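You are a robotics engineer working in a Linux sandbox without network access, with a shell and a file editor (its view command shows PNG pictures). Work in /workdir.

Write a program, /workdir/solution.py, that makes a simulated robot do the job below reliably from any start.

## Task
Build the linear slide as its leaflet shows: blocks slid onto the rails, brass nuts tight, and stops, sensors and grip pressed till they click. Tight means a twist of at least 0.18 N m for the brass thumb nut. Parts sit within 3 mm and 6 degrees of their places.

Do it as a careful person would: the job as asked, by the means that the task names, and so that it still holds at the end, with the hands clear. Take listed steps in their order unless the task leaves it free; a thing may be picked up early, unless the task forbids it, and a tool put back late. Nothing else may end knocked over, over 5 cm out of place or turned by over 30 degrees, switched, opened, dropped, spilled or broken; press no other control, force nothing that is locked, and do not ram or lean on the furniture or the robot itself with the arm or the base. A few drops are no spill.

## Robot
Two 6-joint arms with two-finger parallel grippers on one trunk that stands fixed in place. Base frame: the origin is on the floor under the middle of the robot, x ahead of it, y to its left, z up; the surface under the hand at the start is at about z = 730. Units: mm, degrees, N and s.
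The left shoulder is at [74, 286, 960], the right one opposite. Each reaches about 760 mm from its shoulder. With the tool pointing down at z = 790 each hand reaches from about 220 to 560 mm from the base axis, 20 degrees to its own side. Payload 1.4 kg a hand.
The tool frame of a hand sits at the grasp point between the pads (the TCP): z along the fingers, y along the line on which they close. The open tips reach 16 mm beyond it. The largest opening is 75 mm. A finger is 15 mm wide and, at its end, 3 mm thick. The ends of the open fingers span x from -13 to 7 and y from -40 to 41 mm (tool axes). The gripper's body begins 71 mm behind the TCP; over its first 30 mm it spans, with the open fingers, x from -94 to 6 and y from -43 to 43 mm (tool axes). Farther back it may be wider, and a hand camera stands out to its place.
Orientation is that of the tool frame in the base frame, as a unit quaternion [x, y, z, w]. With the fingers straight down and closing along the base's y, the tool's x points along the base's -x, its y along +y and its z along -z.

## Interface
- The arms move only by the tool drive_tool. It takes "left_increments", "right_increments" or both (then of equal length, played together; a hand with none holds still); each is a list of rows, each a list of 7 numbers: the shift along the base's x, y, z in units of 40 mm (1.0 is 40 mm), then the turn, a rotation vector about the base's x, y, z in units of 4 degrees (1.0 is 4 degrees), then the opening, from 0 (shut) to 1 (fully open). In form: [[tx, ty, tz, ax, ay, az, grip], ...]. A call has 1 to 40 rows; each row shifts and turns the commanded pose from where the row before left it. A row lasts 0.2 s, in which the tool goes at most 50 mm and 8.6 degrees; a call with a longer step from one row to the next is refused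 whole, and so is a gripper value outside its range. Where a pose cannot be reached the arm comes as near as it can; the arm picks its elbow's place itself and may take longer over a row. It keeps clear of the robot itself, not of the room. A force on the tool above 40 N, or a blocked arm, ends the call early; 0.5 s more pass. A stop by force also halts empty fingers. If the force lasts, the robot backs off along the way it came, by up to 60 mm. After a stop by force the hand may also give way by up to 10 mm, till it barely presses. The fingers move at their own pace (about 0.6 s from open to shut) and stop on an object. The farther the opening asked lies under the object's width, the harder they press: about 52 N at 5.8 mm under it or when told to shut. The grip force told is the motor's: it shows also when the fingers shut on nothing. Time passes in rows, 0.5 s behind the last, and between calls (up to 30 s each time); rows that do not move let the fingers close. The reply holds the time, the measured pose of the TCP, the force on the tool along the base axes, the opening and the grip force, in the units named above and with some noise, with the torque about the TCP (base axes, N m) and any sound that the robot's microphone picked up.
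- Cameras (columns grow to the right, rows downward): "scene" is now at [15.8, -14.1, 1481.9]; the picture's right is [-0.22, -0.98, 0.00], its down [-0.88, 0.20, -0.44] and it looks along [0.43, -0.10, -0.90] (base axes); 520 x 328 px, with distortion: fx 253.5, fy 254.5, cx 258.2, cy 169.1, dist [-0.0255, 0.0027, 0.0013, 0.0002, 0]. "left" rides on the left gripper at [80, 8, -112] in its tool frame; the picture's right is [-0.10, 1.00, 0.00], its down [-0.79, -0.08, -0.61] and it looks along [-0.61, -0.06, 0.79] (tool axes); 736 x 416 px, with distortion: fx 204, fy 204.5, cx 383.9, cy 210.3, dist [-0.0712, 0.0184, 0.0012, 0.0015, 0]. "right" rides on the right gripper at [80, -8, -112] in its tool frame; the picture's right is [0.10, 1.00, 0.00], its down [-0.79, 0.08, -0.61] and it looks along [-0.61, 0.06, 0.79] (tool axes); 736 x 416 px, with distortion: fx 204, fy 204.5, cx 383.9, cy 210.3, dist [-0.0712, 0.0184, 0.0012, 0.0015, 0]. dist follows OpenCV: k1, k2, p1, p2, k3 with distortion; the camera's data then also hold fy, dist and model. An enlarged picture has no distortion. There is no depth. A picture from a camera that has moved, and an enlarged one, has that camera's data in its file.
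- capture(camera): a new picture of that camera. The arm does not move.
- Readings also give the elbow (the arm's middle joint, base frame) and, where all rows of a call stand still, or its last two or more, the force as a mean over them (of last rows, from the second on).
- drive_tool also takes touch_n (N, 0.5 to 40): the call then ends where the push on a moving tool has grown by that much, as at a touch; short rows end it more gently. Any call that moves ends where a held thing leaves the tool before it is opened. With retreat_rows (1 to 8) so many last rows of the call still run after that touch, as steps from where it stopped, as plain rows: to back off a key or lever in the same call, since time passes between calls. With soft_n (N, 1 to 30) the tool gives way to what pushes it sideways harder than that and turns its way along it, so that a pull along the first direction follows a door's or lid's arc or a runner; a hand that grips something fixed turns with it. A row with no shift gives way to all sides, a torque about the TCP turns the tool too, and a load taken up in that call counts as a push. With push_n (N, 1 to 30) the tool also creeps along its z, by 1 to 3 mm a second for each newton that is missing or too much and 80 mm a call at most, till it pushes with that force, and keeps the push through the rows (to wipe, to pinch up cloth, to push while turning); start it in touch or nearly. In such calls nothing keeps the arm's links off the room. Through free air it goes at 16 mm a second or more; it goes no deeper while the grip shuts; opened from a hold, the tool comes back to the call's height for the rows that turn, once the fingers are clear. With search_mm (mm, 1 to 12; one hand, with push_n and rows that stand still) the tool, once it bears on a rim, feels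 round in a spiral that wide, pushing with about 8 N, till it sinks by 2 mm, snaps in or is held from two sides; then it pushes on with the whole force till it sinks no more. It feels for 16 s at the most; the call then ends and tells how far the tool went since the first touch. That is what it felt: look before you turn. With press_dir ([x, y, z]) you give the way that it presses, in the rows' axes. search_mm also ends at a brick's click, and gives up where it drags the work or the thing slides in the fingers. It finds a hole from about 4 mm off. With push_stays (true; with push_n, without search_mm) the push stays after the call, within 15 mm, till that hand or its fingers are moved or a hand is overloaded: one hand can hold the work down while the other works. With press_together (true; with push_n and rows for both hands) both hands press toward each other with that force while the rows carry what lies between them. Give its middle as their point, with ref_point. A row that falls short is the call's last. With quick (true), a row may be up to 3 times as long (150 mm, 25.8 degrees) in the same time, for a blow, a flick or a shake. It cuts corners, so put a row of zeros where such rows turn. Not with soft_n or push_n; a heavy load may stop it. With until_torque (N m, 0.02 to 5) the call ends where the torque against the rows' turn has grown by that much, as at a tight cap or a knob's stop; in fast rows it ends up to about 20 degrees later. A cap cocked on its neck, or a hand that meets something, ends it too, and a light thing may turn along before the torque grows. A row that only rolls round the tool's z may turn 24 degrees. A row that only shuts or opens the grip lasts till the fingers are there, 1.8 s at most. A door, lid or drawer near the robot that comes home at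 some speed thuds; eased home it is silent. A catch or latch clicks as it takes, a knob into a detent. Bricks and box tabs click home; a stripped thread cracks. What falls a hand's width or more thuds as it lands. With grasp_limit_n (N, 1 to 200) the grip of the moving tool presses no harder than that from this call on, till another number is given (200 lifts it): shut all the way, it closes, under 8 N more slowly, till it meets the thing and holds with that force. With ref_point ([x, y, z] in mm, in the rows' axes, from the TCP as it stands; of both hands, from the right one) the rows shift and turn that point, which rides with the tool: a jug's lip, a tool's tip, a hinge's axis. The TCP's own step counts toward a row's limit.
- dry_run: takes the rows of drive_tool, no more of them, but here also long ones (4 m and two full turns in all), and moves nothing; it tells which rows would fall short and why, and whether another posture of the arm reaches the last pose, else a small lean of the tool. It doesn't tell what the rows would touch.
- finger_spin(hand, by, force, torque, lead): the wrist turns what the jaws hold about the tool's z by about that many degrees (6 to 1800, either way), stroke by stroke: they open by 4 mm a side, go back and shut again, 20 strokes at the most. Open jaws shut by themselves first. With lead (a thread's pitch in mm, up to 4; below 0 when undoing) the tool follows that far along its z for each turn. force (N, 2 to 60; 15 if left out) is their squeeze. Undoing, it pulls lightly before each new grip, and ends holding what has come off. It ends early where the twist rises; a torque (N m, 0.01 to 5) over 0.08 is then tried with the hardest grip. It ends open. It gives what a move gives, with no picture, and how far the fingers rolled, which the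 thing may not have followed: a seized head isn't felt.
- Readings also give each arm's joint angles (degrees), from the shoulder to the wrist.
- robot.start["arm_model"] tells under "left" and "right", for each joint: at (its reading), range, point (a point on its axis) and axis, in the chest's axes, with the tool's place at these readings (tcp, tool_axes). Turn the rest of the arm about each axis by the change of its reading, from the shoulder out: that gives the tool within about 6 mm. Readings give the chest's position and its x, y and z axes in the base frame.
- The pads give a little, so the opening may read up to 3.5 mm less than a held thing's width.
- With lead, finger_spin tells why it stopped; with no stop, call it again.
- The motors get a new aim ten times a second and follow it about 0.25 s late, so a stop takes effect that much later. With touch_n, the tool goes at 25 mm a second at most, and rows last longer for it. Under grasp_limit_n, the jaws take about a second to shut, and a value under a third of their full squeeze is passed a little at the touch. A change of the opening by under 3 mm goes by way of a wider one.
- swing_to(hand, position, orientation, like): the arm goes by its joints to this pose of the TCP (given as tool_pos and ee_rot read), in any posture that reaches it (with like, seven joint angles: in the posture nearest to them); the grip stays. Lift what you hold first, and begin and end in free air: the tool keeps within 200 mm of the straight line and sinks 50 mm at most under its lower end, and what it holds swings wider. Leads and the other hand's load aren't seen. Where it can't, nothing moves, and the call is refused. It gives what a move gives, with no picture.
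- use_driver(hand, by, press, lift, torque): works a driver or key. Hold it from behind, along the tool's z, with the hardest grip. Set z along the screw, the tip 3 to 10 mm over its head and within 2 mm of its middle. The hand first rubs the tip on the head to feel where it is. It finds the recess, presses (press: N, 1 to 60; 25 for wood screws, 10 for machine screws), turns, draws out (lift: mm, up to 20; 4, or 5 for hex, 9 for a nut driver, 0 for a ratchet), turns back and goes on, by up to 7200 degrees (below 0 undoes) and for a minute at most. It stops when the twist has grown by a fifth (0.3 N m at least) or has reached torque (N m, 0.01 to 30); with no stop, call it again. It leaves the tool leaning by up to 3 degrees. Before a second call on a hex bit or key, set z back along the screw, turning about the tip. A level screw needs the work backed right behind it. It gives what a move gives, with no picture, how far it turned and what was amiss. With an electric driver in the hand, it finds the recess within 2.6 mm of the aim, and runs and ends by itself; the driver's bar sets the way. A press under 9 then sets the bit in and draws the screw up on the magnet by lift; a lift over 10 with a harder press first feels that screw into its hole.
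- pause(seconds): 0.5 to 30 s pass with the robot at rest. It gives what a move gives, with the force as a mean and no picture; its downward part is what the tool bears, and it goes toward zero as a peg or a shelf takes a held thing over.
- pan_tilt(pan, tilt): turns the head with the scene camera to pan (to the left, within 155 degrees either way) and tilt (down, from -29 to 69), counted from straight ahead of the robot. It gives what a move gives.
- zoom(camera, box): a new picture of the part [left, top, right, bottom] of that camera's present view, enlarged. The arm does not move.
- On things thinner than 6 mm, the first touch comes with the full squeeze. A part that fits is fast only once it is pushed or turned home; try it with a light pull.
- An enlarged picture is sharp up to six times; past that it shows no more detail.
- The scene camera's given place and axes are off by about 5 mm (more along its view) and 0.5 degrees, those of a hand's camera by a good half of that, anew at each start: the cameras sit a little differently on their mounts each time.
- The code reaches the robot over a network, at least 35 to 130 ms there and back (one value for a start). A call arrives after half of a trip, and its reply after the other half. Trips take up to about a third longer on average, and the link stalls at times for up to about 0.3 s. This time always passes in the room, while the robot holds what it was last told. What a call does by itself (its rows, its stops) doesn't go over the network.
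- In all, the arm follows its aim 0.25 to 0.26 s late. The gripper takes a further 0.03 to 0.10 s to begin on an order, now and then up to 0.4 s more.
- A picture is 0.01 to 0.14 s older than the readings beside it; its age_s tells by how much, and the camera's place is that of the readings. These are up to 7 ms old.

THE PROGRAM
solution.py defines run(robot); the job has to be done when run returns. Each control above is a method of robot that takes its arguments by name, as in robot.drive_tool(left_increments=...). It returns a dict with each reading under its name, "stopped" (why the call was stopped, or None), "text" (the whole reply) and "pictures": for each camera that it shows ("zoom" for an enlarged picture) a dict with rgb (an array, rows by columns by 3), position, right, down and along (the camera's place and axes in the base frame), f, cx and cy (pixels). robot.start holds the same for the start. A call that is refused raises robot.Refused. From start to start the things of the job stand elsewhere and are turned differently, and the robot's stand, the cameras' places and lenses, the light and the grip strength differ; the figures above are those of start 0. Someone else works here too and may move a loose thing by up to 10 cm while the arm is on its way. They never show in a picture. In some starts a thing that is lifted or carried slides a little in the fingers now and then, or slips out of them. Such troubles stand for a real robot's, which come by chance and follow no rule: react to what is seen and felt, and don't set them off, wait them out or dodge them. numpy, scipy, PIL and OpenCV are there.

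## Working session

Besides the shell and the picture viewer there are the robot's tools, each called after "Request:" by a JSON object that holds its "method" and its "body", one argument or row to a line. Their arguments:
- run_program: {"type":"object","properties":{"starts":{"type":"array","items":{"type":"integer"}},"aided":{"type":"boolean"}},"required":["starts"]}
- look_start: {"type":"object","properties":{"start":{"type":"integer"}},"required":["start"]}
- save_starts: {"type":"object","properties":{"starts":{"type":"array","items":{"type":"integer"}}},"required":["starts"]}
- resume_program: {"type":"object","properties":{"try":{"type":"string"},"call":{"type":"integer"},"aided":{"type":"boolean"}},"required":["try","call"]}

Start 0 reads:
time: 0.0
left_tool_pos: [268.8, 54.2, 987.2]
left_ee_rot: [0.006, 1.0, -0.001, 0.003]
left_contact_force: [0.8, 0.2, 0.0]
left_ft_torque: [0.02, 0.02, -0.01]
left_gripper_width: 75.0
left_grip_force: 0.1
left_joint angles: [44.3, 17.7, 0.0, 82.4, 79.6, 90.1, 43.7]
left_elbow: [132.1, 229.7, 1211.1]
right_tool_pos: [274.2, -285.5, 945.5]
right_ee_rot: [-0.004, 1.0, 0.003, 0.004]
right_contact_force: [-0.1, -0.4, 0.1]
right_ft_torque: [0.0, -0.02, 0.0]
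right_gripper_width: 75.0
right_grip_force: 0.1
right_joint angles: [3.1, -2.7, 0.0, 115.0, 67.3, 89.7, 2.7]
right_elbow: [68.0, -300.1, 1223.9]
chest position: [0.1, 0.0, 960.0]
chest axes: [[1.0, 0.0, 0.0], [0.0, 1.0, 0.0], [0.0, 0.0, 1.0]]
head pan, tilt: [-12.8, 64.0]
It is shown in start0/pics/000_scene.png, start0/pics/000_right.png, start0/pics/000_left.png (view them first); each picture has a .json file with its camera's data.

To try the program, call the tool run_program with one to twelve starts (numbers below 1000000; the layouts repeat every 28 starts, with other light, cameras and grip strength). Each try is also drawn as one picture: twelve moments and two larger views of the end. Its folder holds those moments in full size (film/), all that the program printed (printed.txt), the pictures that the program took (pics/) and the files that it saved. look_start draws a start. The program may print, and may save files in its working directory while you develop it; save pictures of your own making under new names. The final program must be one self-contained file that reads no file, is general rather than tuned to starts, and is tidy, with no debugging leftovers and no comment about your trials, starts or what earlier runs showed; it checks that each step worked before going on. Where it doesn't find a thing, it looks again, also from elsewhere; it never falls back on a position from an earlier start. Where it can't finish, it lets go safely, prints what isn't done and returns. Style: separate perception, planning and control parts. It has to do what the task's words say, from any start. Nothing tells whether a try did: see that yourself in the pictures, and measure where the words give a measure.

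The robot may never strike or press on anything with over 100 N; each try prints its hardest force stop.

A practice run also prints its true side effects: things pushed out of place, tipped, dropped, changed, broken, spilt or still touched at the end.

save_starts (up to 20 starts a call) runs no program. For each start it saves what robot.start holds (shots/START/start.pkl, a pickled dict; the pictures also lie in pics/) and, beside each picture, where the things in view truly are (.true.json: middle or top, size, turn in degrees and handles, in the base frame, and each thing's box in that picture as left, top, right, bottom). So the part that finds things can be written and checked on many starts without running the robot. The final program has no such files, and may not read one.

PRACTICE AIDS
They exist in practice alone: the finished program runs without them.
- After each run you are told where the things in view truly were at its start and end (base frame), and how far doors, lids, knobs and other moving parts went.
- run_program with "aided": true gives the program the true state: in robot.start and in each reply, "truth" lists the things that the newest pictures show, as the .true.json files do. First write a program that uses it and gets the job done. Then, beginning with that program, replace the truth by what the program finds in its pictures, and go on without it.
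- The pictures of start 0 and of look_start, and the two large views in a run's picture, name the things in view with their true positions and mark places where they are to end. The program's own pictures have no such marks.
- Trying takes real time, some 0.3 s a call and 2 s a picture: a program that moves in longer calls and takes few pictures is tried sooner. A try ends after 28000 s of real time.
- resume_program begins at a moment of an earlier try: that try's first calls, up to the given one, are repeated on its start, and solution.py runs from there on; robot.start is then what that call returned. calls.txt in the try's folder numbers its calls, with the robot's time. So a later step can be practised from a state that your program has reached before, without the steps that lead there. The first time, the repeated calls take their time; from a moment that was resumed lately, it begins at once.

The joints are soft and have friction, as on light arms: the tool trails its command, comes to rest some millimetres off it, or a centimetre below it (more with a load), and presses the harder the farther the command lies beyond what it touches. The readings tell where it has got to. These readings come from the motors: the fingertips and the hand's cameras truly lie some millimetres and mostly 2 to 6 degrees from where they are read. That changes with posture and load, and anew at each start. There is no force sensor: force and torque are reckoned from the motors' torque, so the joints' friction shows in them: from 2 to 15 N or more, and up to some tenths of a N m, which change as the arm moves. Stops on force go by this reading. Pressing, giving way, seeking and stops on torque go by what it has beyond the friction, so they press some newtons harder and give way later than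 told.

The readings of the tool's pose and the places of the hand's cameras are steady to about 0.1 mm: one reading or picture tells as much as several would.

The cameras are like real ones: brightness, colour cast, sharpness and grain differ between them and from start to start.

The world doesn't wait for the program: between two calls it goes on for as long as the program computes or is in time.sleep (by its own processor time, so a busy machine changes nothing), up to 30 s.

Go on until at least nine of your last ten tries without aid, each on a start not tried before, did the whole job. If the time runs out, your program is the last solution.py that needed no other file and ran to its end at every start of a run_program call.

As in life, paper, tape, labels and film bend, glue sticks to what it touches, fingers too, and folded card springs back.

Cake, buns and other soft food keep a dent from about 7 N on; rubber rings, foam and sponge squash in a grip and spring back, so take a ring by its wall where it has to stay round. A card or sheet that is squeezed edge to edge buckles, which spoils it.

```bash
cd /workdir; ls -laR . | head -50; cat start0/pics/*.json; nproc; free -g; python3 -c "import cv2, numpy, scipy; print(cv2.__version__, numpy.__version__, scipy.__version__)"
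```

```text
.:
total 16
drwxr-xr-x  4 agent agent 4096 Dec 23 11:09 .
drwxr-xr-x 22 root  root  4096 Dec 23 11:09 ..
drwxr-xr-x  2 agent agent 4096 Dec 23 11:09 pics
drwxr-xr-x  3 agent agent 4096 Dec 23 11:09 start0

./pics:
total 8
drwxr-xr-x 2 agent agent 4096 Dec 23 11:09 .
drwxr-xr-x 4 agent agent 4096 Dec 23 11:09 ..

./start0:
total 12
drwxr-xr-x 3 agent agent 4096 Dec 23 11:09 .
drwxr-xr-x 4 agent agent 4096 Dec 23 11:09 ..
drwxr-xr-x 2 agent agent 4096 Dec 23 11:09 pics

./start0/pics:
total 1048
drwxr-xr-x 2 agent agent   4096 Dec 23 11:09 .
drwxr-xr-x 3 agent agent   4096 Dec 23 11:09 ..
-rw-r--r-- 1 agent agent    274 Jan  1  1970 000_left.json
-rw-r--r-- 1 agent agent 408907 Jan  1  1970 000_left.png
-rw-r--r-- 1 agent agent    275 Jan  1  1970 000_right.json
-rw-r--r-- 1 agent agent 400802 Jan  1  1970 000_right.png
-rw-r--r-- 1 agent agent    271 Jan  1  1970 000_scene.json
-rw-r--r-- 1 agent agent 240686 Jan  1  1970 000_scene.png
{"position": [188.8, 62.4, 1098.3], "right": [0.1083, 0.9942, -0.0017], "down": [0.7839, -0.0844, 0.6151], "along": [0.6114, -0.068, -0.7884], "f": 204.0, "cx": 383.9, "cy": 210.3, "fy": 204.5, "dist": [-0.0712, 0.0184, 0.0012, 0.0015, 0], "model": "radial", "age_s": 0.077}{"position": [192.8, -295.4, 1057.2], "right": [-0.1047, 0.9945, 0.0047], "down": [0.7832, 0.0795, 0.6166], "along": [0.6128, 0.0682, -0.7873], "f": 204.0, "cx": 383.9, "cy": 210.3, "fy": 204.5, "dist": [-0.0712, 0.0184, 0.0012, 0.0015, 0], "model": "radial", "age_s": 0.089}{"position": [15.8, -14.1, 1481.9], "right": [-0.2216, -0.9751, 0.0], "down": [-0.8767, 0.1992, -0.4379], "along": [0.427, -0.097, -0.899], "f": 253.5, "cx": 258.2, "cy": 169.1, "fy": 254.5, "dist": [-0.0255, 0.0027, 0.0013, 0.0002, 0], "model": "radial", "age_s": 0.085}2
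               total        used        free      shared  buff/cache   available
Mem:               3           0           3           0           0           3
Swap:              0           0           0
4.12.0 2.3.5 1.16.1
```

View /workdir/start0/pics/000_scene.png

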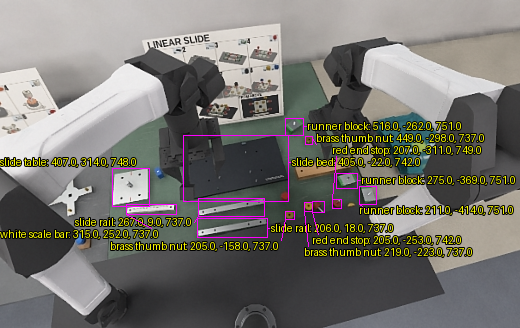

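View /workdir/start0/pics/000_right.png

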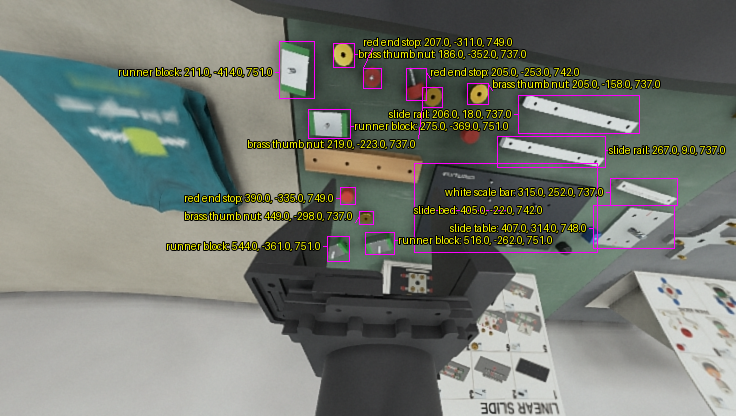

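View /workdir/start0/pics/000_left.png

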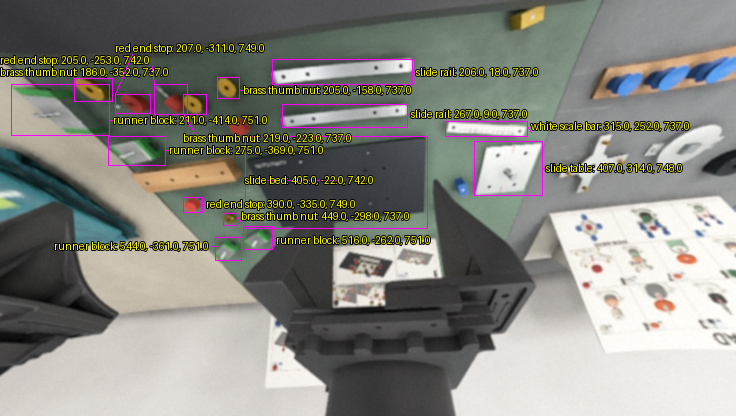

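Request:
{"method": "save_starts", "body": {
  "starts": [0,1,2,3,4,5,6,7,8,9,10,11,12,13]
}}

```text
shots/0: start.pkl, pics/000_scene.true.json, pics/000_right.true.json, pics/000_left.true.json
shots/1: start.pkl, pics/000_scene.true.json, pics/000_right.true.json, pics/000_left.true.json
shots/2: start.pkl, pics/000_scene.true.json, pics/000_right.true.json, pics/000_left.true.json
shots/3: start.pkl, pics/000_scene.true.json, pics/000_right.true.json, pics/000_left.true.json
shots/4: start.pkl, pics/000_scene.true.json, pics/000_right.true.json, pics/000_left.true.json
shots/5: start.pkl, pics/000_scene.true.json, pics/000_right.true.json, pics/000_left.true.json
shots/6: start.pkl, pics/000_scene.true.json, pics/000_right.true.json, pics/000_left.true.json
shots/7: start.pkl, pics/000_scene.true.json, pics/000_right.true.json, pics/000_left.true.json
shots/8: start.pkl, pics/000_scene.true.json, pics/000_right.true.json, pics/000_left.true.json
shots/9: start.pkl, pics/000_scene.true.json, pics/000_right.true.json, pics/000_left.true.json
shots/10: start.pkl, pics/000_scene.true.json, pics/000_right.true.json, pics/000_left.true.json
shots/11: start.pkl, pics/000_scene.true.json, pics/000_right.true.json, pics/000_left.true.json
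shots/12: start.pkl, pics/000_scene.true.json, pics/000_right.true.json, pics/000_left.true.json
shots/13: start.pkl, pics/000_scene.true.json, pics/000_right.true.json, pics/000_left.true.json
```

Request:
{"method": "look_start", "body": {
  "start": 1
}}

```text
time: 0.0
left_tool_pos: [324.0, 69.0, 948.4]
left_ee_rot: [0.007, 1.0, -0.007, 0.0]
left_contact_force: [0.1, 0.9, -0.7]
left_ft_torque: [0.02, 0.02, -0.02]
left_gripper_width: 75.0
left_grip_force: 0.1
left_joint angles: [36.7, 25.0, 0.0, 81.1, 73.4, 89.4, 35.9]
left_elbow: [165.8, 220.9, 1198.9]
right_tool_pos: [323.2, -226.8, 945.7]
right_ee_rot: [-0.004, 1.0, 0.004, 0.0]
right_contact_force: [-0.2, -0.8, 0.3]
right_ft_torque: [0.04, 0.01, -0.01]
right_gripper_width: 75.0
right_grip_force: 0.0
right_joint angles: [13.2, 9.9, 0.0, 101.6, 68.4, 89.5, 12.8]
right_elbow: [124.0, -284.9, 1219.9]
chest position: [-0.1, 0.0, 960.0]
chest axes: [[1.0, 0.0, 0.0], [0.0, 1.0, 0.0], [0.0, 0.0, 1.0]]
head pan, tilt: [-1.6, 63.3]
pictures: runs/002_start1/pics/000_scene.png, runs/002_start1/pics/000_right.png, runs/002_start1/pics/000_left.png
```

```bash
cd /workdir; cat shots/0/pics/000_scene.true.json; echo; cat shots/0/pics/000_right.true.json; echo;  python3 -c "
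import pickle
s=pickle.load(open('shots/0/start.pkl','rb'))
for k,v in s.items():
    if k=='pictures':
        for c,p in v.items(): print(c,{a:(b if a!='rgb' else b.shape) for a,b in p.items()})
    else: print(k,':',v)
"
```

```text
{"time_s": 0.0, "things": [{"name": "slide bed", "centre": [405.0, -22.0, 742.0], "size": [330.0, 170.0, 25.0], "yaw": -90.0, "tilt": 0, "foot_top_z": [730.0, 755.0], "box": [183, 135, 288, 201]}, {"name": "slide rail", "centre": [267.0, 9.0, 737.0], "size": [206.0, 16.0, 14.0], "yaw": -92.0, "tilt": 0, "foot_top_z": [730.0, 744.0], "box": [198, 198, 264, 216]}, {"name": "slide rail", "centre": [206.0, 18.0, 737.0], "size": [206.0, 16.0, 14.0], "yaw": 88.0, "tilt": 0, "foot_top_z": [730.0, 744.0], "box": [197, 218, 267, 237]}, {"name": "runner block", "centre": [544.0, -361.0, 751.0], "size": [56.0, 34.0, 42.0], "yaw": -56.0, "tilt": 0, "foot_top_z": [730.0, 772.0]}, {"name": "runner block", "centre": [275.0, -369.0, 751.0], "size": [56.0, 34.0, 42.0], "yaw": -86.0, "tilt": 0, "foot_top_z": [730.0, 772.0], "box": [336, 173, 357, 188]}, {"name": "runner block", "centre": [516.0, -262.0, 751.0], "size": [56.0, 34.0, 42.0], "yaw": -65.0, "tilt": 0, "foot_top_z": [730.0, 772.0], "box": [285, 118, 303, 135]}, {"name": "runner block", "centre": [211.0, -414.0, 751.0], "size": [56.0, 34.0, 42.0], "yaw": -8.0, "tilt": 0, "foot_top_z": [730.0, 772.0], "box": [359, 186, 376, 204]}, {"name": "slide table", "centre": [407.0, 314.0, 748.0], "size": [110.0, 108.0, 36.0], "yaw": 89.0, "tilt": 0, "foot_top_z": [730.0, 766.0], "box": [112, 168, 149, 206]}, {"name": "white scale bar", "centre": [315.0, 252.0, 737.0], "size": [144.0, 16.0, 14.0], "yaw": 82.0, "tilt": 0, "foot_top_z": [730.0, 744.0], "box": [126, 204, 176, 214]}, {"name": "brass thumb nut",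 "centre": [186.0, -352.0, 737.0], "size": [26.0, 26.0, 15.0], "yaw": 160.0, "tilt": 0, "foot_top_z": [730.0, 745.0]}, {"name": "red end stop", "centre": [205.0, -253.0, 742.0], "size": [24.0, 24.0, 38.0], "yaw": -63.0, "tilt": 90, "foot_top_z": [727.0, 756.0], "box": [312, 201, 324, 212]}, {"name": "brass thumb nut", "centre": [205.0, -158.0, 737.0], "size": [26.0, 26.0, 15.0], "yaw": 125.0, "tilt": 0, "foot_top_z": [730.0, 745.0], "box": [285, 211, 294, 219]}, {"name": "red end stop", "centre": [390.0, -335.0, 749.0], "size": [24.0, 24.0, 38.0], "yaw": -37.0, "tilt": 0, "foot_top_z": [730.0, 768.0]}, {"name": "brass thumb nut", "centre": [219.0, -223.0, 737.0], "size": [26.0, 26.0, 15.0], "yaw": 167.0, "tilt": 0, "foot_top_z": [730.0, 745.0], "box": [304, 202, 312, 211]}, {"name": "red end stop", "centre": [207.0, -311.0, 749.0], "size": [24.0, 24.0, 38.0], "yaw": -73.0, "tilt": 180, "foot_top_z": [730.0, 768.0], "box": [332, 199, 341, 208]}, {"name": "brass thumb nut", "centre": [449.0, -298.0, 737.0], "size": [26.0, 26.0, 15.0], "yaw": 144.0, "tilt": 0, "foot_top_z": [730.0, 745.0], "box": [305, 136, 312, 144]}]}
{"time_s": 0.0, "things": [{"name": "slide bed", "centre": [405.0, -22.0, 742.0], "size": [330.0, 170.0, 25.0], "yaw": -90.0, "tilt": 0, "foot_top_z": [730.0, 755.0], "box": [414, 163, 597, 252]}, {"name": "slide rail", "centre": [267.0, 9.0, 737.0], "size": [206.0, 16.0, 14.0], "yaw": -92.0, "tilt": 0, "foot_top_z": [730.0, 744.0], "box": [497, 136, 605, 167]}, {"name": "slide rail", "centre": [206.0, 18.0, 737.0], "size": [206.0, 16.0, 14.0], "yaw": 88.0, "tilt": 0, "foot_top_z": [730.0, 744.0], "box": [518, 95, 639, 133]}, {"name": "runner block", "centre": [544.0, -361.0, 751.0], "size": [56.0, 34.0, 42.0], "yaw": -56.0, "tilt": 0, "foot_top_z": [730.0,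 772.0], "box": [327, 236, 349, 261]}, {"name": "runner block", "centre": [275.0, -369.0, 751.0], "size": [56.0, 34.0, 42.0], "yaw": -86.0, "tilt": 0, "foot_top_z": [730.0, 772.0], "box": [308, 109, 350, 138]}, {"name": "runner block", "centre": [516.0, -262.0, 751.0], "size": [56.0, 34.0, 42.0], "yaw": -65.0, "tilt": 0, "foot_top_z": [730.0, 772.0], "box": [365, 232, 394, 254]}, {"name": "runner block", "centre": [211.0, -414.0, 751.0], "size": [56.0, 34.0, 42.0], "yaw": -8.0, "tilt": 0, "foot_top_z": [730.0, 772.0], "box": [279, 41, 314, 98]}, {"name": "slide table", "centre": [407.0, 314.0, 748.0], "size": [110.0, 108.0, 36.0], "yaw": 89.0, "tilt": 0, "foot_top_z": [730.0, 766.0], "box": [593, 205, 674, 248]}, {"name": "white scale bar", "centre": [315.0, 252.0, 737.0], "size": [144.0, 16.0, 14.0], "yaw": 82.0, "tilt": 0, "foot_top_z": [730.0, 744.0], "box": [610, 178, 677, 205]}, {"name": "brass thumb nut", "centre": [186.0, -352.0, 737.0], "size": [26.0, 26.0, 15.0], "yaw": 160.0, "tilt": 0, "foot_top_z": [730.0, 745.0], "box": [333, 43, 354, 67]}, {"name": "red end stop", "centre": [205.0, -253.0, 742.0], "size": [24.0, 24.0, 38.0], "yaw": -63.0, "tilt": 90, "foot_top_z": [727.0, 756.0], "box": [406, 68, 426, 100]}, {"name": "brass thumb nut", "centre": [205.0, -158.0, 737.0], "size": [26.0, 26.0, 15.0], "yaw": 125.0, "tilt": 0, "foot_top_z": [730.0, 745.0], "box": [467, 83, 488, 104]}, {"name": "red end stop", "centre": [390.0, -335.0, 749.0], "size": [24.0, 24.0, 38.0], "yaw": -37.0, "tilt": 0, "foot_top_z": [730.0, 768.0], "box": [340, 187, 355, 204]}, {"name": "brass thumb nut", "centre": [219.0, -223.0, 737.0], "size": [26.0, 26.0, 15.0], "yaw": 167.0, "tilt": 0, "foot_top_z": [730.0, 745.0], "box": [422, 87, 442, 107]}, {"name": "red end stop", "centre": [207.0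, -311.0, 749.0], "size": [24.0, 24.0, 38.0], "yaw": -73.0, "tilt": 180, "foot_top_z": [730.0, 768.0], "box": [363, 68, 381, 88]}, {"name": "brass thumb nut", "centre": [449.0, -298.0, 737.0], "size": [26.0, 26.0, 15.0], "yaw": 144.0, "tilt": 0, "foot_top_z": [730.0, 745.0], "box": [359, 211, 373, 224]}]}
stopped : None
text : time: 0.0
left_tool_pos: [268.8, 54.2, 987.2]
left_ee_rot: [0.006, 1.0, -0.001, 0.003]
left_contact_force: [0.8, 0.2, 0.0]
left_ft_torque: [0.02, 0.02, -0.01]
left_gripper_width: 75.0
left_grip_force: 0.1
left_joint angles: [44.3, 17.7, 0.0, 82.4, 79.6, 90.1, 43.7]
left_elbow: [132.1, 229.7, 1211.1]
right_tool_pos: [274.2, -285.5, 945.5]
right_ee_rot: [-0.004, 1.0, 0.003, 0.004]
right_contact_force: [-0.1, -0.4, 0.1]
right_ft_torque: [0.0, -0.02, 0.0]
right_gripper_width: 75.0
right_grip_force: 0.1
right_joint angles: [3.1, -2.7, 0.0, 115.0, 67.3, 89.7, 2.7]
right_elbow: [68.0, -300.1, 1223.9]
chest position: [0.1, 0.0, 960.0]
chest axes: [[1.0, 0.0, 0.0], [0.0, 1.0, 0.0], [0.0, 0.0, 1.0]]
head pan, tilt: [-12.8, 64.0]
time : 0.0
left_tool_pos : [268.8, 54.2, 987.2]
left_ee_rot : [0.006, 1.0, -0.001, 0.003]
left_contact_force : [0.8, 0.2, 0.0]
left_ft_torque : [0.02, 0.02, -0.01]
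left_gripper_width : 75.0
left_grip_force : 0.1
left_joint angles : [44.3, 17.7, 0.0, 82.4, 79.6, 90.1, 43.7]
left_elbow : [132.1, 229.7, 1211.1]
right_tool_pos : [274.2, -285.5, 945.5]
right_ee_rot : [-0.004, 1.0, 0.003, 0.004]
right_contact_force : [-0.1, -0.4, 0.1]
right_ft_torque : [0.0, -0.02, 0.0]
right_gripper_width : 75.0
right_grip_force : 0.1
right_joint angles : [3.1, -2.7, 0.0, 115.0, 67.3, 89.7, 2.7]
right_elbow : [68.0, -300.1, 1223.9]
chest position : [0.1, 0.0, 960.0]
chest axes : [[1.0, 0.0, 0.0], [0.0, 1.0, 0.0], [0.0, 0.0, 1.0]]
head pan, tilt : [-12.8, 64.0]
scene {'position': array([  15.8,  -14.1, 1481.9]), 'right': array([-0.2216, -0.9751,  0.    ]), 'down': array([-0.8767,  0.1992, -0.4379]), 'along': array([ 0.427, -0.097, -0.899]), 'f': 253.5, 'cx': 258.2, 'cy': 169.1, 'fy': 254.5, 'dist': array([-0.0255,  0.0027,  0.0013,  0.0002,  0.    ]), 'model': 'radial', 'age_s': 0.085, 'rgb': (328, 520, 3)}
right {'position': array([ 192.8, -295.4, 1057.2]), 'right': array([-0.1047,  0.9945,  0.0047]), 'down': array([0.7832, 0.0795, 0.6166]), 'along': array([ 0.6128,  0.0682, -0.7873]), 'f': 204.0, 'cx': 383.9, 'cy': 210.3, 'fy': 204.5, 'dist': array([-0.0712,  0.0184,  0.0012,  0.0015,  0.    ]), 'model': 'radial', 'age_s': 0.089, 'rgb': (416, 736, 3)}
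left {'position': array([ 188.8,   62.4, 1098.3]), 'right': array([ 0.1083,  0.9942, -0.0017]), 'down': array([ 0.7839, -0.0844,  0.6151]), 'along': array([ 0.6114, -0.068 , -0.7884]), 'f': 204.0, 'cx': 383.9, 'cy': 210.3, 'fy': 204.5, 'dist': array([-0.0712,  0.0184,  0.0012,  0.0015,  0.    ]), 'model': 'radial', 'age_s': 0.077, 'rgb': (416, 736, 3)}
arm_model : {'left': {'at': [44.33, 17.71, 0.0, 82.39, 79.63, 90.11, 43.67], 'range': [[-148.0, 173.0], [-88.0, 118.0], [0.0, 0.0], [2.0, 175.0], [-88.0, 88.0], [2.0, 178.0], [-118.0, 118.0]], 'point': [[60.0, 300.0, -40.9], [74.3, 286.0, 0.0], [74.3, 286.0, 0.0], [131.7, 229.9, 251.5], [311.8, 54.0, 267.6], [340.3, 26.2, 193.8], [312.2, 53.7, 158.3]], 'axis': [[0.0, 0.0, -1.0], [0.6988, 0.7154, 0.0], [0.0, 0.0, 0.0], [0.6988, 0.7154, 0.0], [0.6988, 0.7154, 0.0], [0.7154, -0.6988, 0.0046], [-0.0046, 0.0019, 1.0]], 'slides': [False, False, False, False, False, False, False], 'tcp': [268.8, 54.0, 27.1], 'tool_axes': [[-0.9999, 0.0115, -0.0046], [0.0115, 0.9999, -0.0018], [0.0046, -0.0019, -1.0]]}, 'right': {'at': [3.07, -2.7, 0.0, 115.02, 67.31, 89.7, 2.69], 'range': [[-148.0, 173.0], [-88.0, 118.0], [0.0, 0.0], [2.0, 175.0], [-88.0, 88.0], [2.0, 178.0], [-118.0, 118.0]], 'point': [[60.0, -300.0, -40.9], [80.0, -298.9, 0.0], [80.0, -298.9, 0.0], [67.6, -299.6, 263.7], [316.6, -286.2, 226.1], [356.5, -284.1, 152.4], [317.3, -286.0, 116.8]], 'axis': [[0.0, 0.0, 1.0], [-0.0536, 0.9986, 0.0], [0.0, 0.0, 0.0], [-0.0536, 0.9986, 0.0], [-0.0536, 0.9986, 0.0], [-0.9985, -0.0536, -0.0064], [0.0061, 0.0056, -1.0]], 'slides': [False, False, False, False, False, False, False], 'tcp': [274.1, -285.6, -14.4], 'tool_axes': [[-1.0, -0.0066, -0.0062], [-0.0066, 1.0, 0.0055], [0.0061, 0.0056, -1.0]]}}
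```

View /workdir/runs/002_start1/pics/000_scene.png

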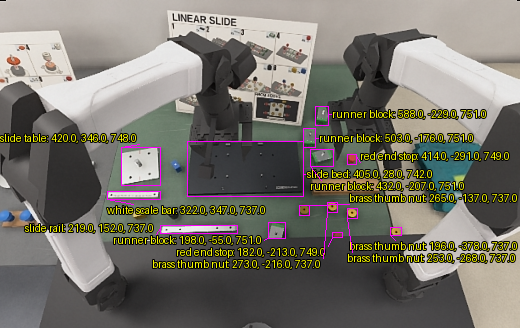

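```bash
cd /workdir; cat > solution.py <<'EOF'
import numpy as np, pickle
from PIL import Image
def run(robot):
    s=robot.start
    print(s.get('truth'))
    L=np.array(s['left_tool_pos']);R=np.array(s['right_tool_pos'])
    dl=(np.array([200,520,1000])-L)/40/16; dr=(np.array([200,-560,1000])-R)/40/16
    r=robot.drive_tool(left_increments=[[*dl,0,0,0.5,1]]*16,right_increments=[[*dr,0,0,-0.5,1]]*16)
    print(r['text']); print(r.keys(), r['pictures'].keys())
    r=robot.pan_tilt(pan=0,tilt=58)
    print(r['text']);print(r['pictures'].keys())
    r=robot.capture(camera='scene')
    print(r['text'])
    print(r.get('truth'))
    for y in range(40,280,55):
        for x in range(120,440,87):
            r=robot.zoom(camera='scene',box=[x,y,x+87,y+55])
    print(r['text'])
    print({a:(b if a!='rgb' else b.shape) for a,b in r['pictures']['zoom'].items()})
    r=robot.zoom(camera='scene',box=[190,20,350,130])
EOF
```

```text
(no output)
```

Request:
{"method": "run_program", "body": {
  "starts": [0],
  "aided": true
}}

```text
start 0: the program ran to its end; ended at 9 s after 24 calls; force stops 0; side effects: none; picture: runs/003_start0/film.png
truly, at the start (base frame, mm): slide bed middle [405.0, -22.0, 742.0], turned -90.0 degrees; slide rail middle [267.0, 9.0, 737.0], turned -92.0 degrees; slide rail middle [206.0, 18.0, 737.0], turned 88.0 degrees; runner block middle [544.0, -361.0, 751.0], turned -56.0 degrees; runner block middle [275.0, -369.0, 751.0], turned -86.0 degrees; runner block middle [516.0, -262.0, 751.0], turned -65.0 degrees; runner block middle [211.0, -414.0, 751.0], turned -8.0 degrees; slide table middle [407.0, 314.0, 748.0], turned 89.0 degrees; white scale bar middle [315.0, 252.0, 737.0], turned 82.0 degrees; brass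 thumb nut middle [186.0, -352.0, 737.0], turned 160.0 degrees; red end stop middle [205.0, -253.0, 742.0], turned -63.0 degrees; brass thumb nut middle [205.0, -158.0, 737.0], turned 125.0 degrees; red end stop middle [390.0, -335.0, 749.0], turned -37.0 degrees; brass thumb nut middle [219.0, -223.0, 737.0], turned 167.0 degrees; red end stop middle [207.0, -311.0, 749.0], turned -73.0 degrees; brass thumb nut middle [449.0, -298.0, 737.0], turned 144.0 degrees
truly, at the end (base frame, mm): slide bed middle [405.0, -22.0, 742.0], turned -90.0 degrees; slide rail middle [267.0, 9.0, 737.0], turned -92.0 degrees; slide rail middle [206.0, 18.0, 737.0], turned 88.0 degrees; runner block middle [544.0, -361.0, 751.0], turned -56.0 degrees; runner block middle [275.0, -369.0, 751.0], turned -86.0 degrees; runner block middle [516.0, -262.0, 751.0], turned -65.0 degrees; runner block middle [211.0, -414.0, 751.0], turned -8.0 degrees; slide table middle [407.0, 314.0, 748.0], turned 89.0 degrees; white scale bar middle [315.0, 252.0, 737.0], turned 82.0 degrees; brass thumb nut middle [186.0, -352.0, 737.0], turned 160.0 degrees; red end stop middle [205.0, -253.0, 742.0], turned -63.0 degrees; brass thumb nut middle [205.0, -158.0, 737.0], turned 125.0 degrees; red end stop middle [390.0, -335.0, 749.0], turned -37.0 degrees; brass thumb nut middle [219.0, -223.0, 737.0], turned 167.0 degrees; red end stop middle [207.0, -311.0, 749.0], turned -73.0 degrees; brass thumb nut middle [449.0, -298.0, 737.0], turned 144.0 degrees
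: [730.0, 755.0]}, {'name': 'slide rail', 'centre': [267.0, 9.0, 737.0], 'size': [206.0, 16.0, 14.0], 'yaw': -92.0, 'tilt': 0, 'foot_top_z': [730.0, 744.0]}, {'name': 'slide rail', 'centre': [206.0, 18.0, 737.0], 'size': [206.0, 16.0, 14.0], 'yaw': 88.0, 'tilt': 0, 'foot_top_z': [730.0, 744.0]}, {'name': 'runner block', 'centre': [544.0, -361.0, 751.0], 'size': [56.0, 34.0, 42.0], 'yaw': -56.0, 'tilt': 0, 'foot_top_z': [730.0, 772.0]}, {'name': 'runner block', 'centre': [275.0, -369.0, 751.0], 'size': [56.0, 34.0, 42.0], 'yaw': -86.0, 'tilt': 0, 'foot_top_z': [730.0, 772.0]}, {'name': 'runner block', 'centre': [516.0, -262.0, 751.0], 'size': [56.0, 34.0, 42.0], 'yaw': -65.0, 'tilt': 0, 'foot_top_z': [730.0, 772.0]}, {'name': 'runner block', 'centre': [211.0, -414.0, 751.0], 'size': [56.0, 34.0, 42.0], 'yaw': -8.0, 'tilt': 0, 'foot_top_z': [730.0, 772.0]}, {'name': 'slide table', 'centre': [407.0, 314.0, 748.0], 'size': [110.0, 108.0, 36.0], 'yaw': 89.0, 'tilt': 0, 'foot_top_z': [730.0, 766.0]}, {'name': 'white scale bar', 'centre': [315.0, 252.0, 737.0], 'size': [144.0, 16.0, 14.0], 'yaw': 82.0, 'tilt': 0, 'foot_top_z': [730.0, 744.0]}, {'name': 'brass thumb nut', 'centre': [186.0, -352.0, 737.0], 'size': [26.0, 26.0, 15.0], 'yaw': 160.0, 'tilt': 0, 'foot_top_z': [730.0, 745.0]}, {'name': 'red end stop', 'centre': [205.0, -253.0, 742.0], 'size': [24.0, 24.0, 38.0], 'yaw': -63.0, 'tilt': 90, 'foot_top_z': [727.0, 756.0]}, {'name': 'brass thumb nut', 'centre': [205.0, -158.0, 737.0], 'size': [26.0, 26.0, 15.0], 'yaw': 125.0, 'tilt': 0, 'foot_top_z': [730.0, 745.0]}, {'name': 'red end stop', 'centre': [390.0, -335.0, 749.0], 'size': [24.0, 24.0, 38.0], 'yaw': -37.0, 'tilt': 0, 'foot_top_z': [730.0, 768.0]}, {'name': 'brass thumb nut', 'centre': [219.0, -223.0, 737.0], 'size':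 [26.0, 26.0, 15.0], 'yaw': 167.0, 'tilt': 0, 'foot_top_z': [730.0, 745.0]}, {'name': 'red end stop', 'centre': [207.0, -311.0, 749.0], 'size': [24.0, 24.0, 38.0], 'yaw': -73.0, 'tilt': 180, 'foot_top_z': [730.0, 768.0]}, {'name': 'brass thumb nut', 'centre': [449.0, -298.0, 737.0], 'size': [26.0, 26.0, 15.0], 'yaw': 144.0, 'tilt': 0, 'foot_top_z': [730.0, 745.0]}]
5.73 times; it has an f, cx and cy of its own
{'position': array([ 2.4700e+01, -1.0000e-01,  1.4889e+03]), 'right': array([-0.0016, -1.    ,  0.    ]), 'down': array([-0.8485,  0.0013, -0.5293]), 'along': array([ 5.293e-01, -8.000e-04, -8.485e-01]), 'f': 1453.0, 'cx': -709.2, 'cy': -522.6, 'age_s': 0.075, 'rgb': (327, 520, 3)}
```

```bash
cd /workdir/runs/003_start0; ls . pics film; cat calls.txt | cut -c1-200; cut -c1-300 printed.txt
```

```text
.:
calls.txt
film
film.png
pics
printed.txt
solution.py

film:
00_0s.png
01_0s.png
02_5s.png
03_5s.png
04_5s.png
05_5s.png
06_5s.png
07_5s.png
08_5s.png
09_5s.png
10_9s.png
11_9s.png

pics:
000_left.json
000_left.png
000_right.json
000_right.png
000_scene.json
000_scene.png
004_scene.json
004_scene.png
005_zoom.json
005_zoom.png
006_zoom.json
006_zoom.png
007_zoom.json
007_zoom.png
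008_zoom.json
008_zoom.png
009_zoom.json
009_zoom.png
010_zoom.json
010_zoom.png
011_zoom.json
011_zoom.png
012_zoom.json
012_zoom.png
013_zoom.json
013_zoom.png
014_zoom.json
014_zoom.png
015_zoom.json
015_zoom.png
016_zoom.json
016_zoom.png
017_zoom.json
017_zoom.png
018_zoom.json
018_zoom.png
019_zoom.json
019_zoom.png
020_zoom.json
020_zoom.png
021_zoom.json
021_zoom.png
022_zoom.json
022_zoom.png
023_zoom.json
023_zoom.png
024_zoom.json
024_zoom.png
025_zoom.json
025_zoom.png
1 3.9 s drive_tool
2 5.1 s pan_tilt
3 5.3 s capture
4 5.5 s zoom
5 5.6 s zoom
6 5.8 s zoom
7 5.9 s zoom
8 6.1 s zoom
9 6.3 s zoom
10 6.4 s zoom
11 6.6 s zoom
12 6.7 s zoom
13 6.9 s zoom
14 7.0 s zoom
15 7.2 s zoom
16 7.4 s zoom
17 7.5 s zoom
18 7.7 s zoom
19 7.8 s zoom
20 8.0 s zoom
21 8.1 s zoom
22 8.3 s zoom
23 8.4 s zoom
24 8.6 s zoom
[{'name': 'slide bed', 'centre': [405.0, -22.0, 742.0], 'size': [330.0, 170.0, 25.0], 'yaw': -90.0, 'tilt': 0, 'foot_top_z': [730.0, 755.0]}, {'name': 'slide rail', 'centre': [267.0, 9.0, 737.0], 'size': [206.0, 16.0, 14.0], 'yaw': -92.0, 'tilt': 0, 'foot_top_z': [730.0, 744.0]}, {'name': 'slide rai
time: 3.9
left_tool_pos: [198.7, 517.7, 998.5]
left_ee_rot: [-0.277, 0.961, 0.007, 0.002]
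left_contact_force: [-0.9, -3.2, -1.7]
left_ft_torque: [0.01, -0.04, 0.06]
left_gripper_width: 75.0
left_grip_force: 0.0
left_joint angles: [-53.6, 5.3, 0.0, 94.8, 79.3, 90.5, -21.4]
left_elbow: [86.0, 336.0, 1222.8]
right_tool_pos: [200.4, -561.1, 1000.2]
right_ee_rot: [0.277, 0.961, -0.01, 0.007]
right_contact_force: [-1.3, 1.6, -1.0]
right_ft_torque: [-0.04, -0.01, -0.03]
right_gripper_width: 75.0
right_grip_force: 0.0
right_joint angles: [-57.9, 12.8, 0.0, 85.5, 80.3, 90.3, -25.8]
right_elbow: [102.1, -365.9, 1217.2]
left joints allow a turn about the tool's z of: [100.0, -150.0]
right joints allow a turn about the tool's z of: [150.0, -90.0]
chest position: [0.1, 0.0, 960.0]
chest axes: [[1.0, 0.0, 0.0], [0.0, 1.0, 0.0], [0.0, 0.0, 1.0]]
head pan, tilt: [-12.8, 64.0]
dict_keys(['stopped', 'text', 'time', 'left_tool_pos', 'left_ee_rot', 'left_contact_force', 'left_ft_torque', 'left_gripper_width', 'left_grip_force', 'left_joint angles', 'left_elbow', 'right_tool_pos', 'right_ee_rot', 'right_contact_force', 'right_ft_torque', 'right_gripper_width', 'right_grip_for
time: 5.1
left_tool_pos: [197.6, 517.5, 998.7]
left_ee_rot: [-0.273, 0.962, 0.006, 0.0]
left_contact_force: [-1.0, -2.7, -1.2]
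left_ft_torque: [0.03, 0.03, 0.07]
left_gripper_width: 75.0
left_grip_force: 0.0
left_joint angles: [-53.6, 5.3, 0.0, 94.8, 79.6, 90.5, -22.0]
left_elbow: [86.0, 336.0, 1222.8]
right_tool_pos: [199.0, -559.3, 1000.8]
right_ee_rot: [0.277, 0.961, -0.006, 0.004]
right_contact_force: [-0.9, 3.4, -1.5]
right_ft_torque: [-0.07, 0.0, -0.04]
right_gripper_width: 75.0
right_grip_force: 0.0
right_joint angles: [-57.9, 12.8, 0.0, 85.5, 80.9, 90.3, -25.8]
right_elbow: [102.1, -367.0, 1217.1]
chest position: [0.1, 0.0, 960.0]
chest axes: [[1.0, 0.0, 0.0], [0.0, 1.0, 0.0], [0.0, 0.0, 1.0]]
head pan, tilt: [-0.1, 58.0]
dict_keys([])
taken
[{'name': 'slide bed', 'centre': [405.0, -22.0, 742.0], 'size': [330.0, 170.0, 25.0], 'yaw': -90.0, 'tilt': 0, 'foot_top_z': [730.0, 755.0]}, {'name': 'slide rail', 'centre': [267.0, 9.0, 737.0], 'size': [206.0, 16.0, 14.0], 'yaw': -92.0, 'tilt': 0, 'foot_top_z': [730.0, 744.0]}, {'name': 'slide rai
5.73 times; it has an f, cx and cy of its own
{'position': array([ 2.4700e+01, -1.0000e-01,  1.4889e+03]), 'right': array([-0.0016, -1.    ,  0.    ]), 'down': array([-0.8485,  0.0013, -0.5293]), 'along': array([ 5.293e-01, -8.000e-04, -8.485e-01]), 'f': 1453.0, 'cx': -709.2, 'cy': -522.6, 'age_s': 0.075, 'rgb': (327, 520, 3)}
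```

View /workdir/runs/003_start0/film.png

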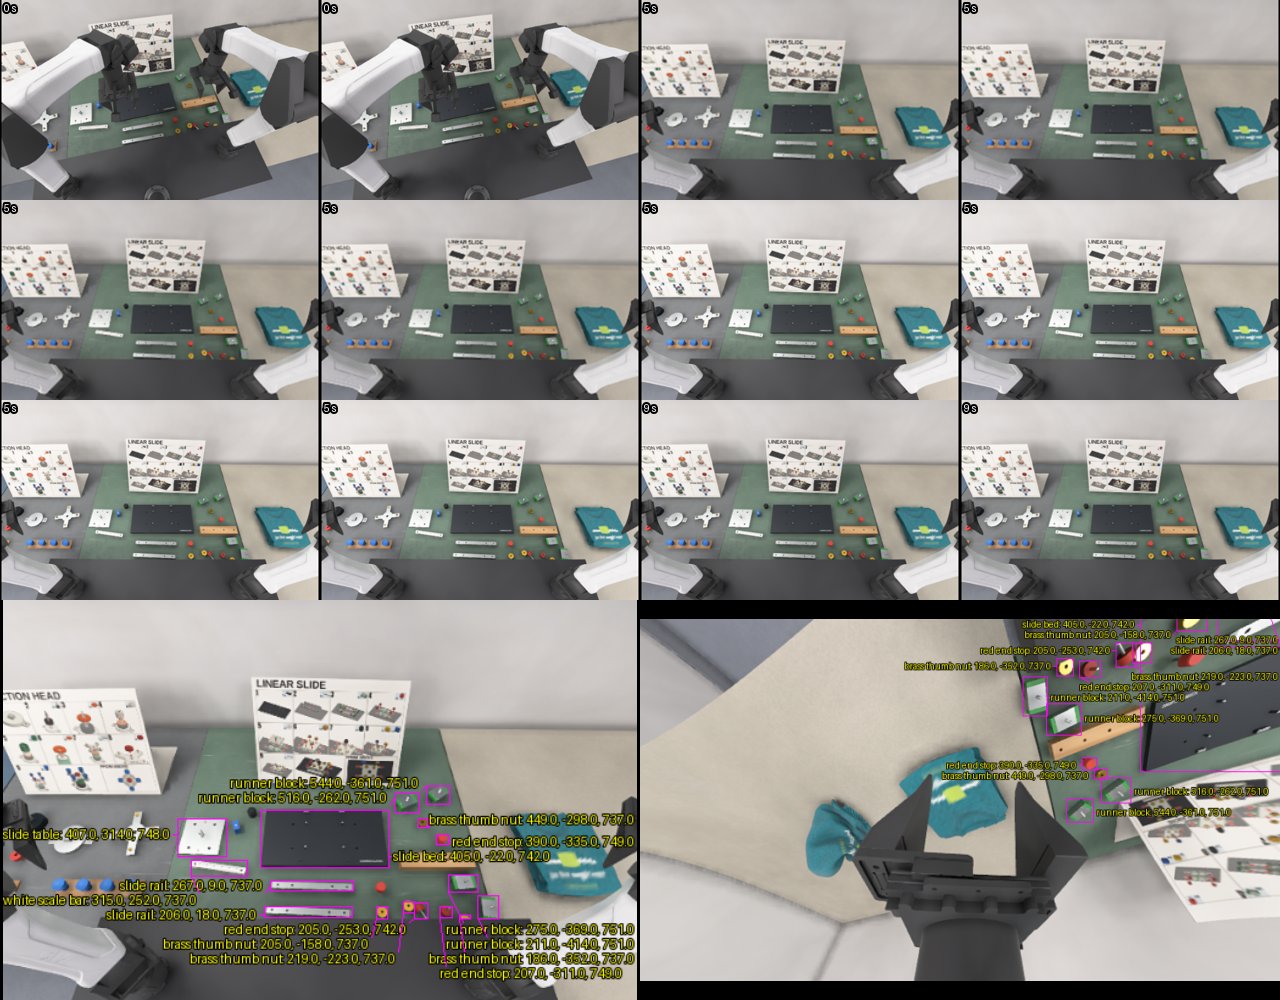

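```bash
cd /workdir; mkdir -p tmp; python3 -c "
from PIL import Image
import json
ims=[Image.open(f'runs/003_start0/pics/{i:03d}_zoom.png') for i in range(5,25)]
print(ims[0].size)
W,H=ims[0].size
M=Image.new('RGB',(W*4,H*5))
for k,im in enumerate(ims): M.paste(im,((k%4)*W,(k//4)*H))
M.save('tmp/mosaic.png')
M.crop((450,100,1400,750)).resize((1900,1300),Image.LANCZOS).save('tmp/leaf.png')
M.crop((0,650,1900,1400)).save('tmp/parts.png')
"
```

```text
(520, 327)
```

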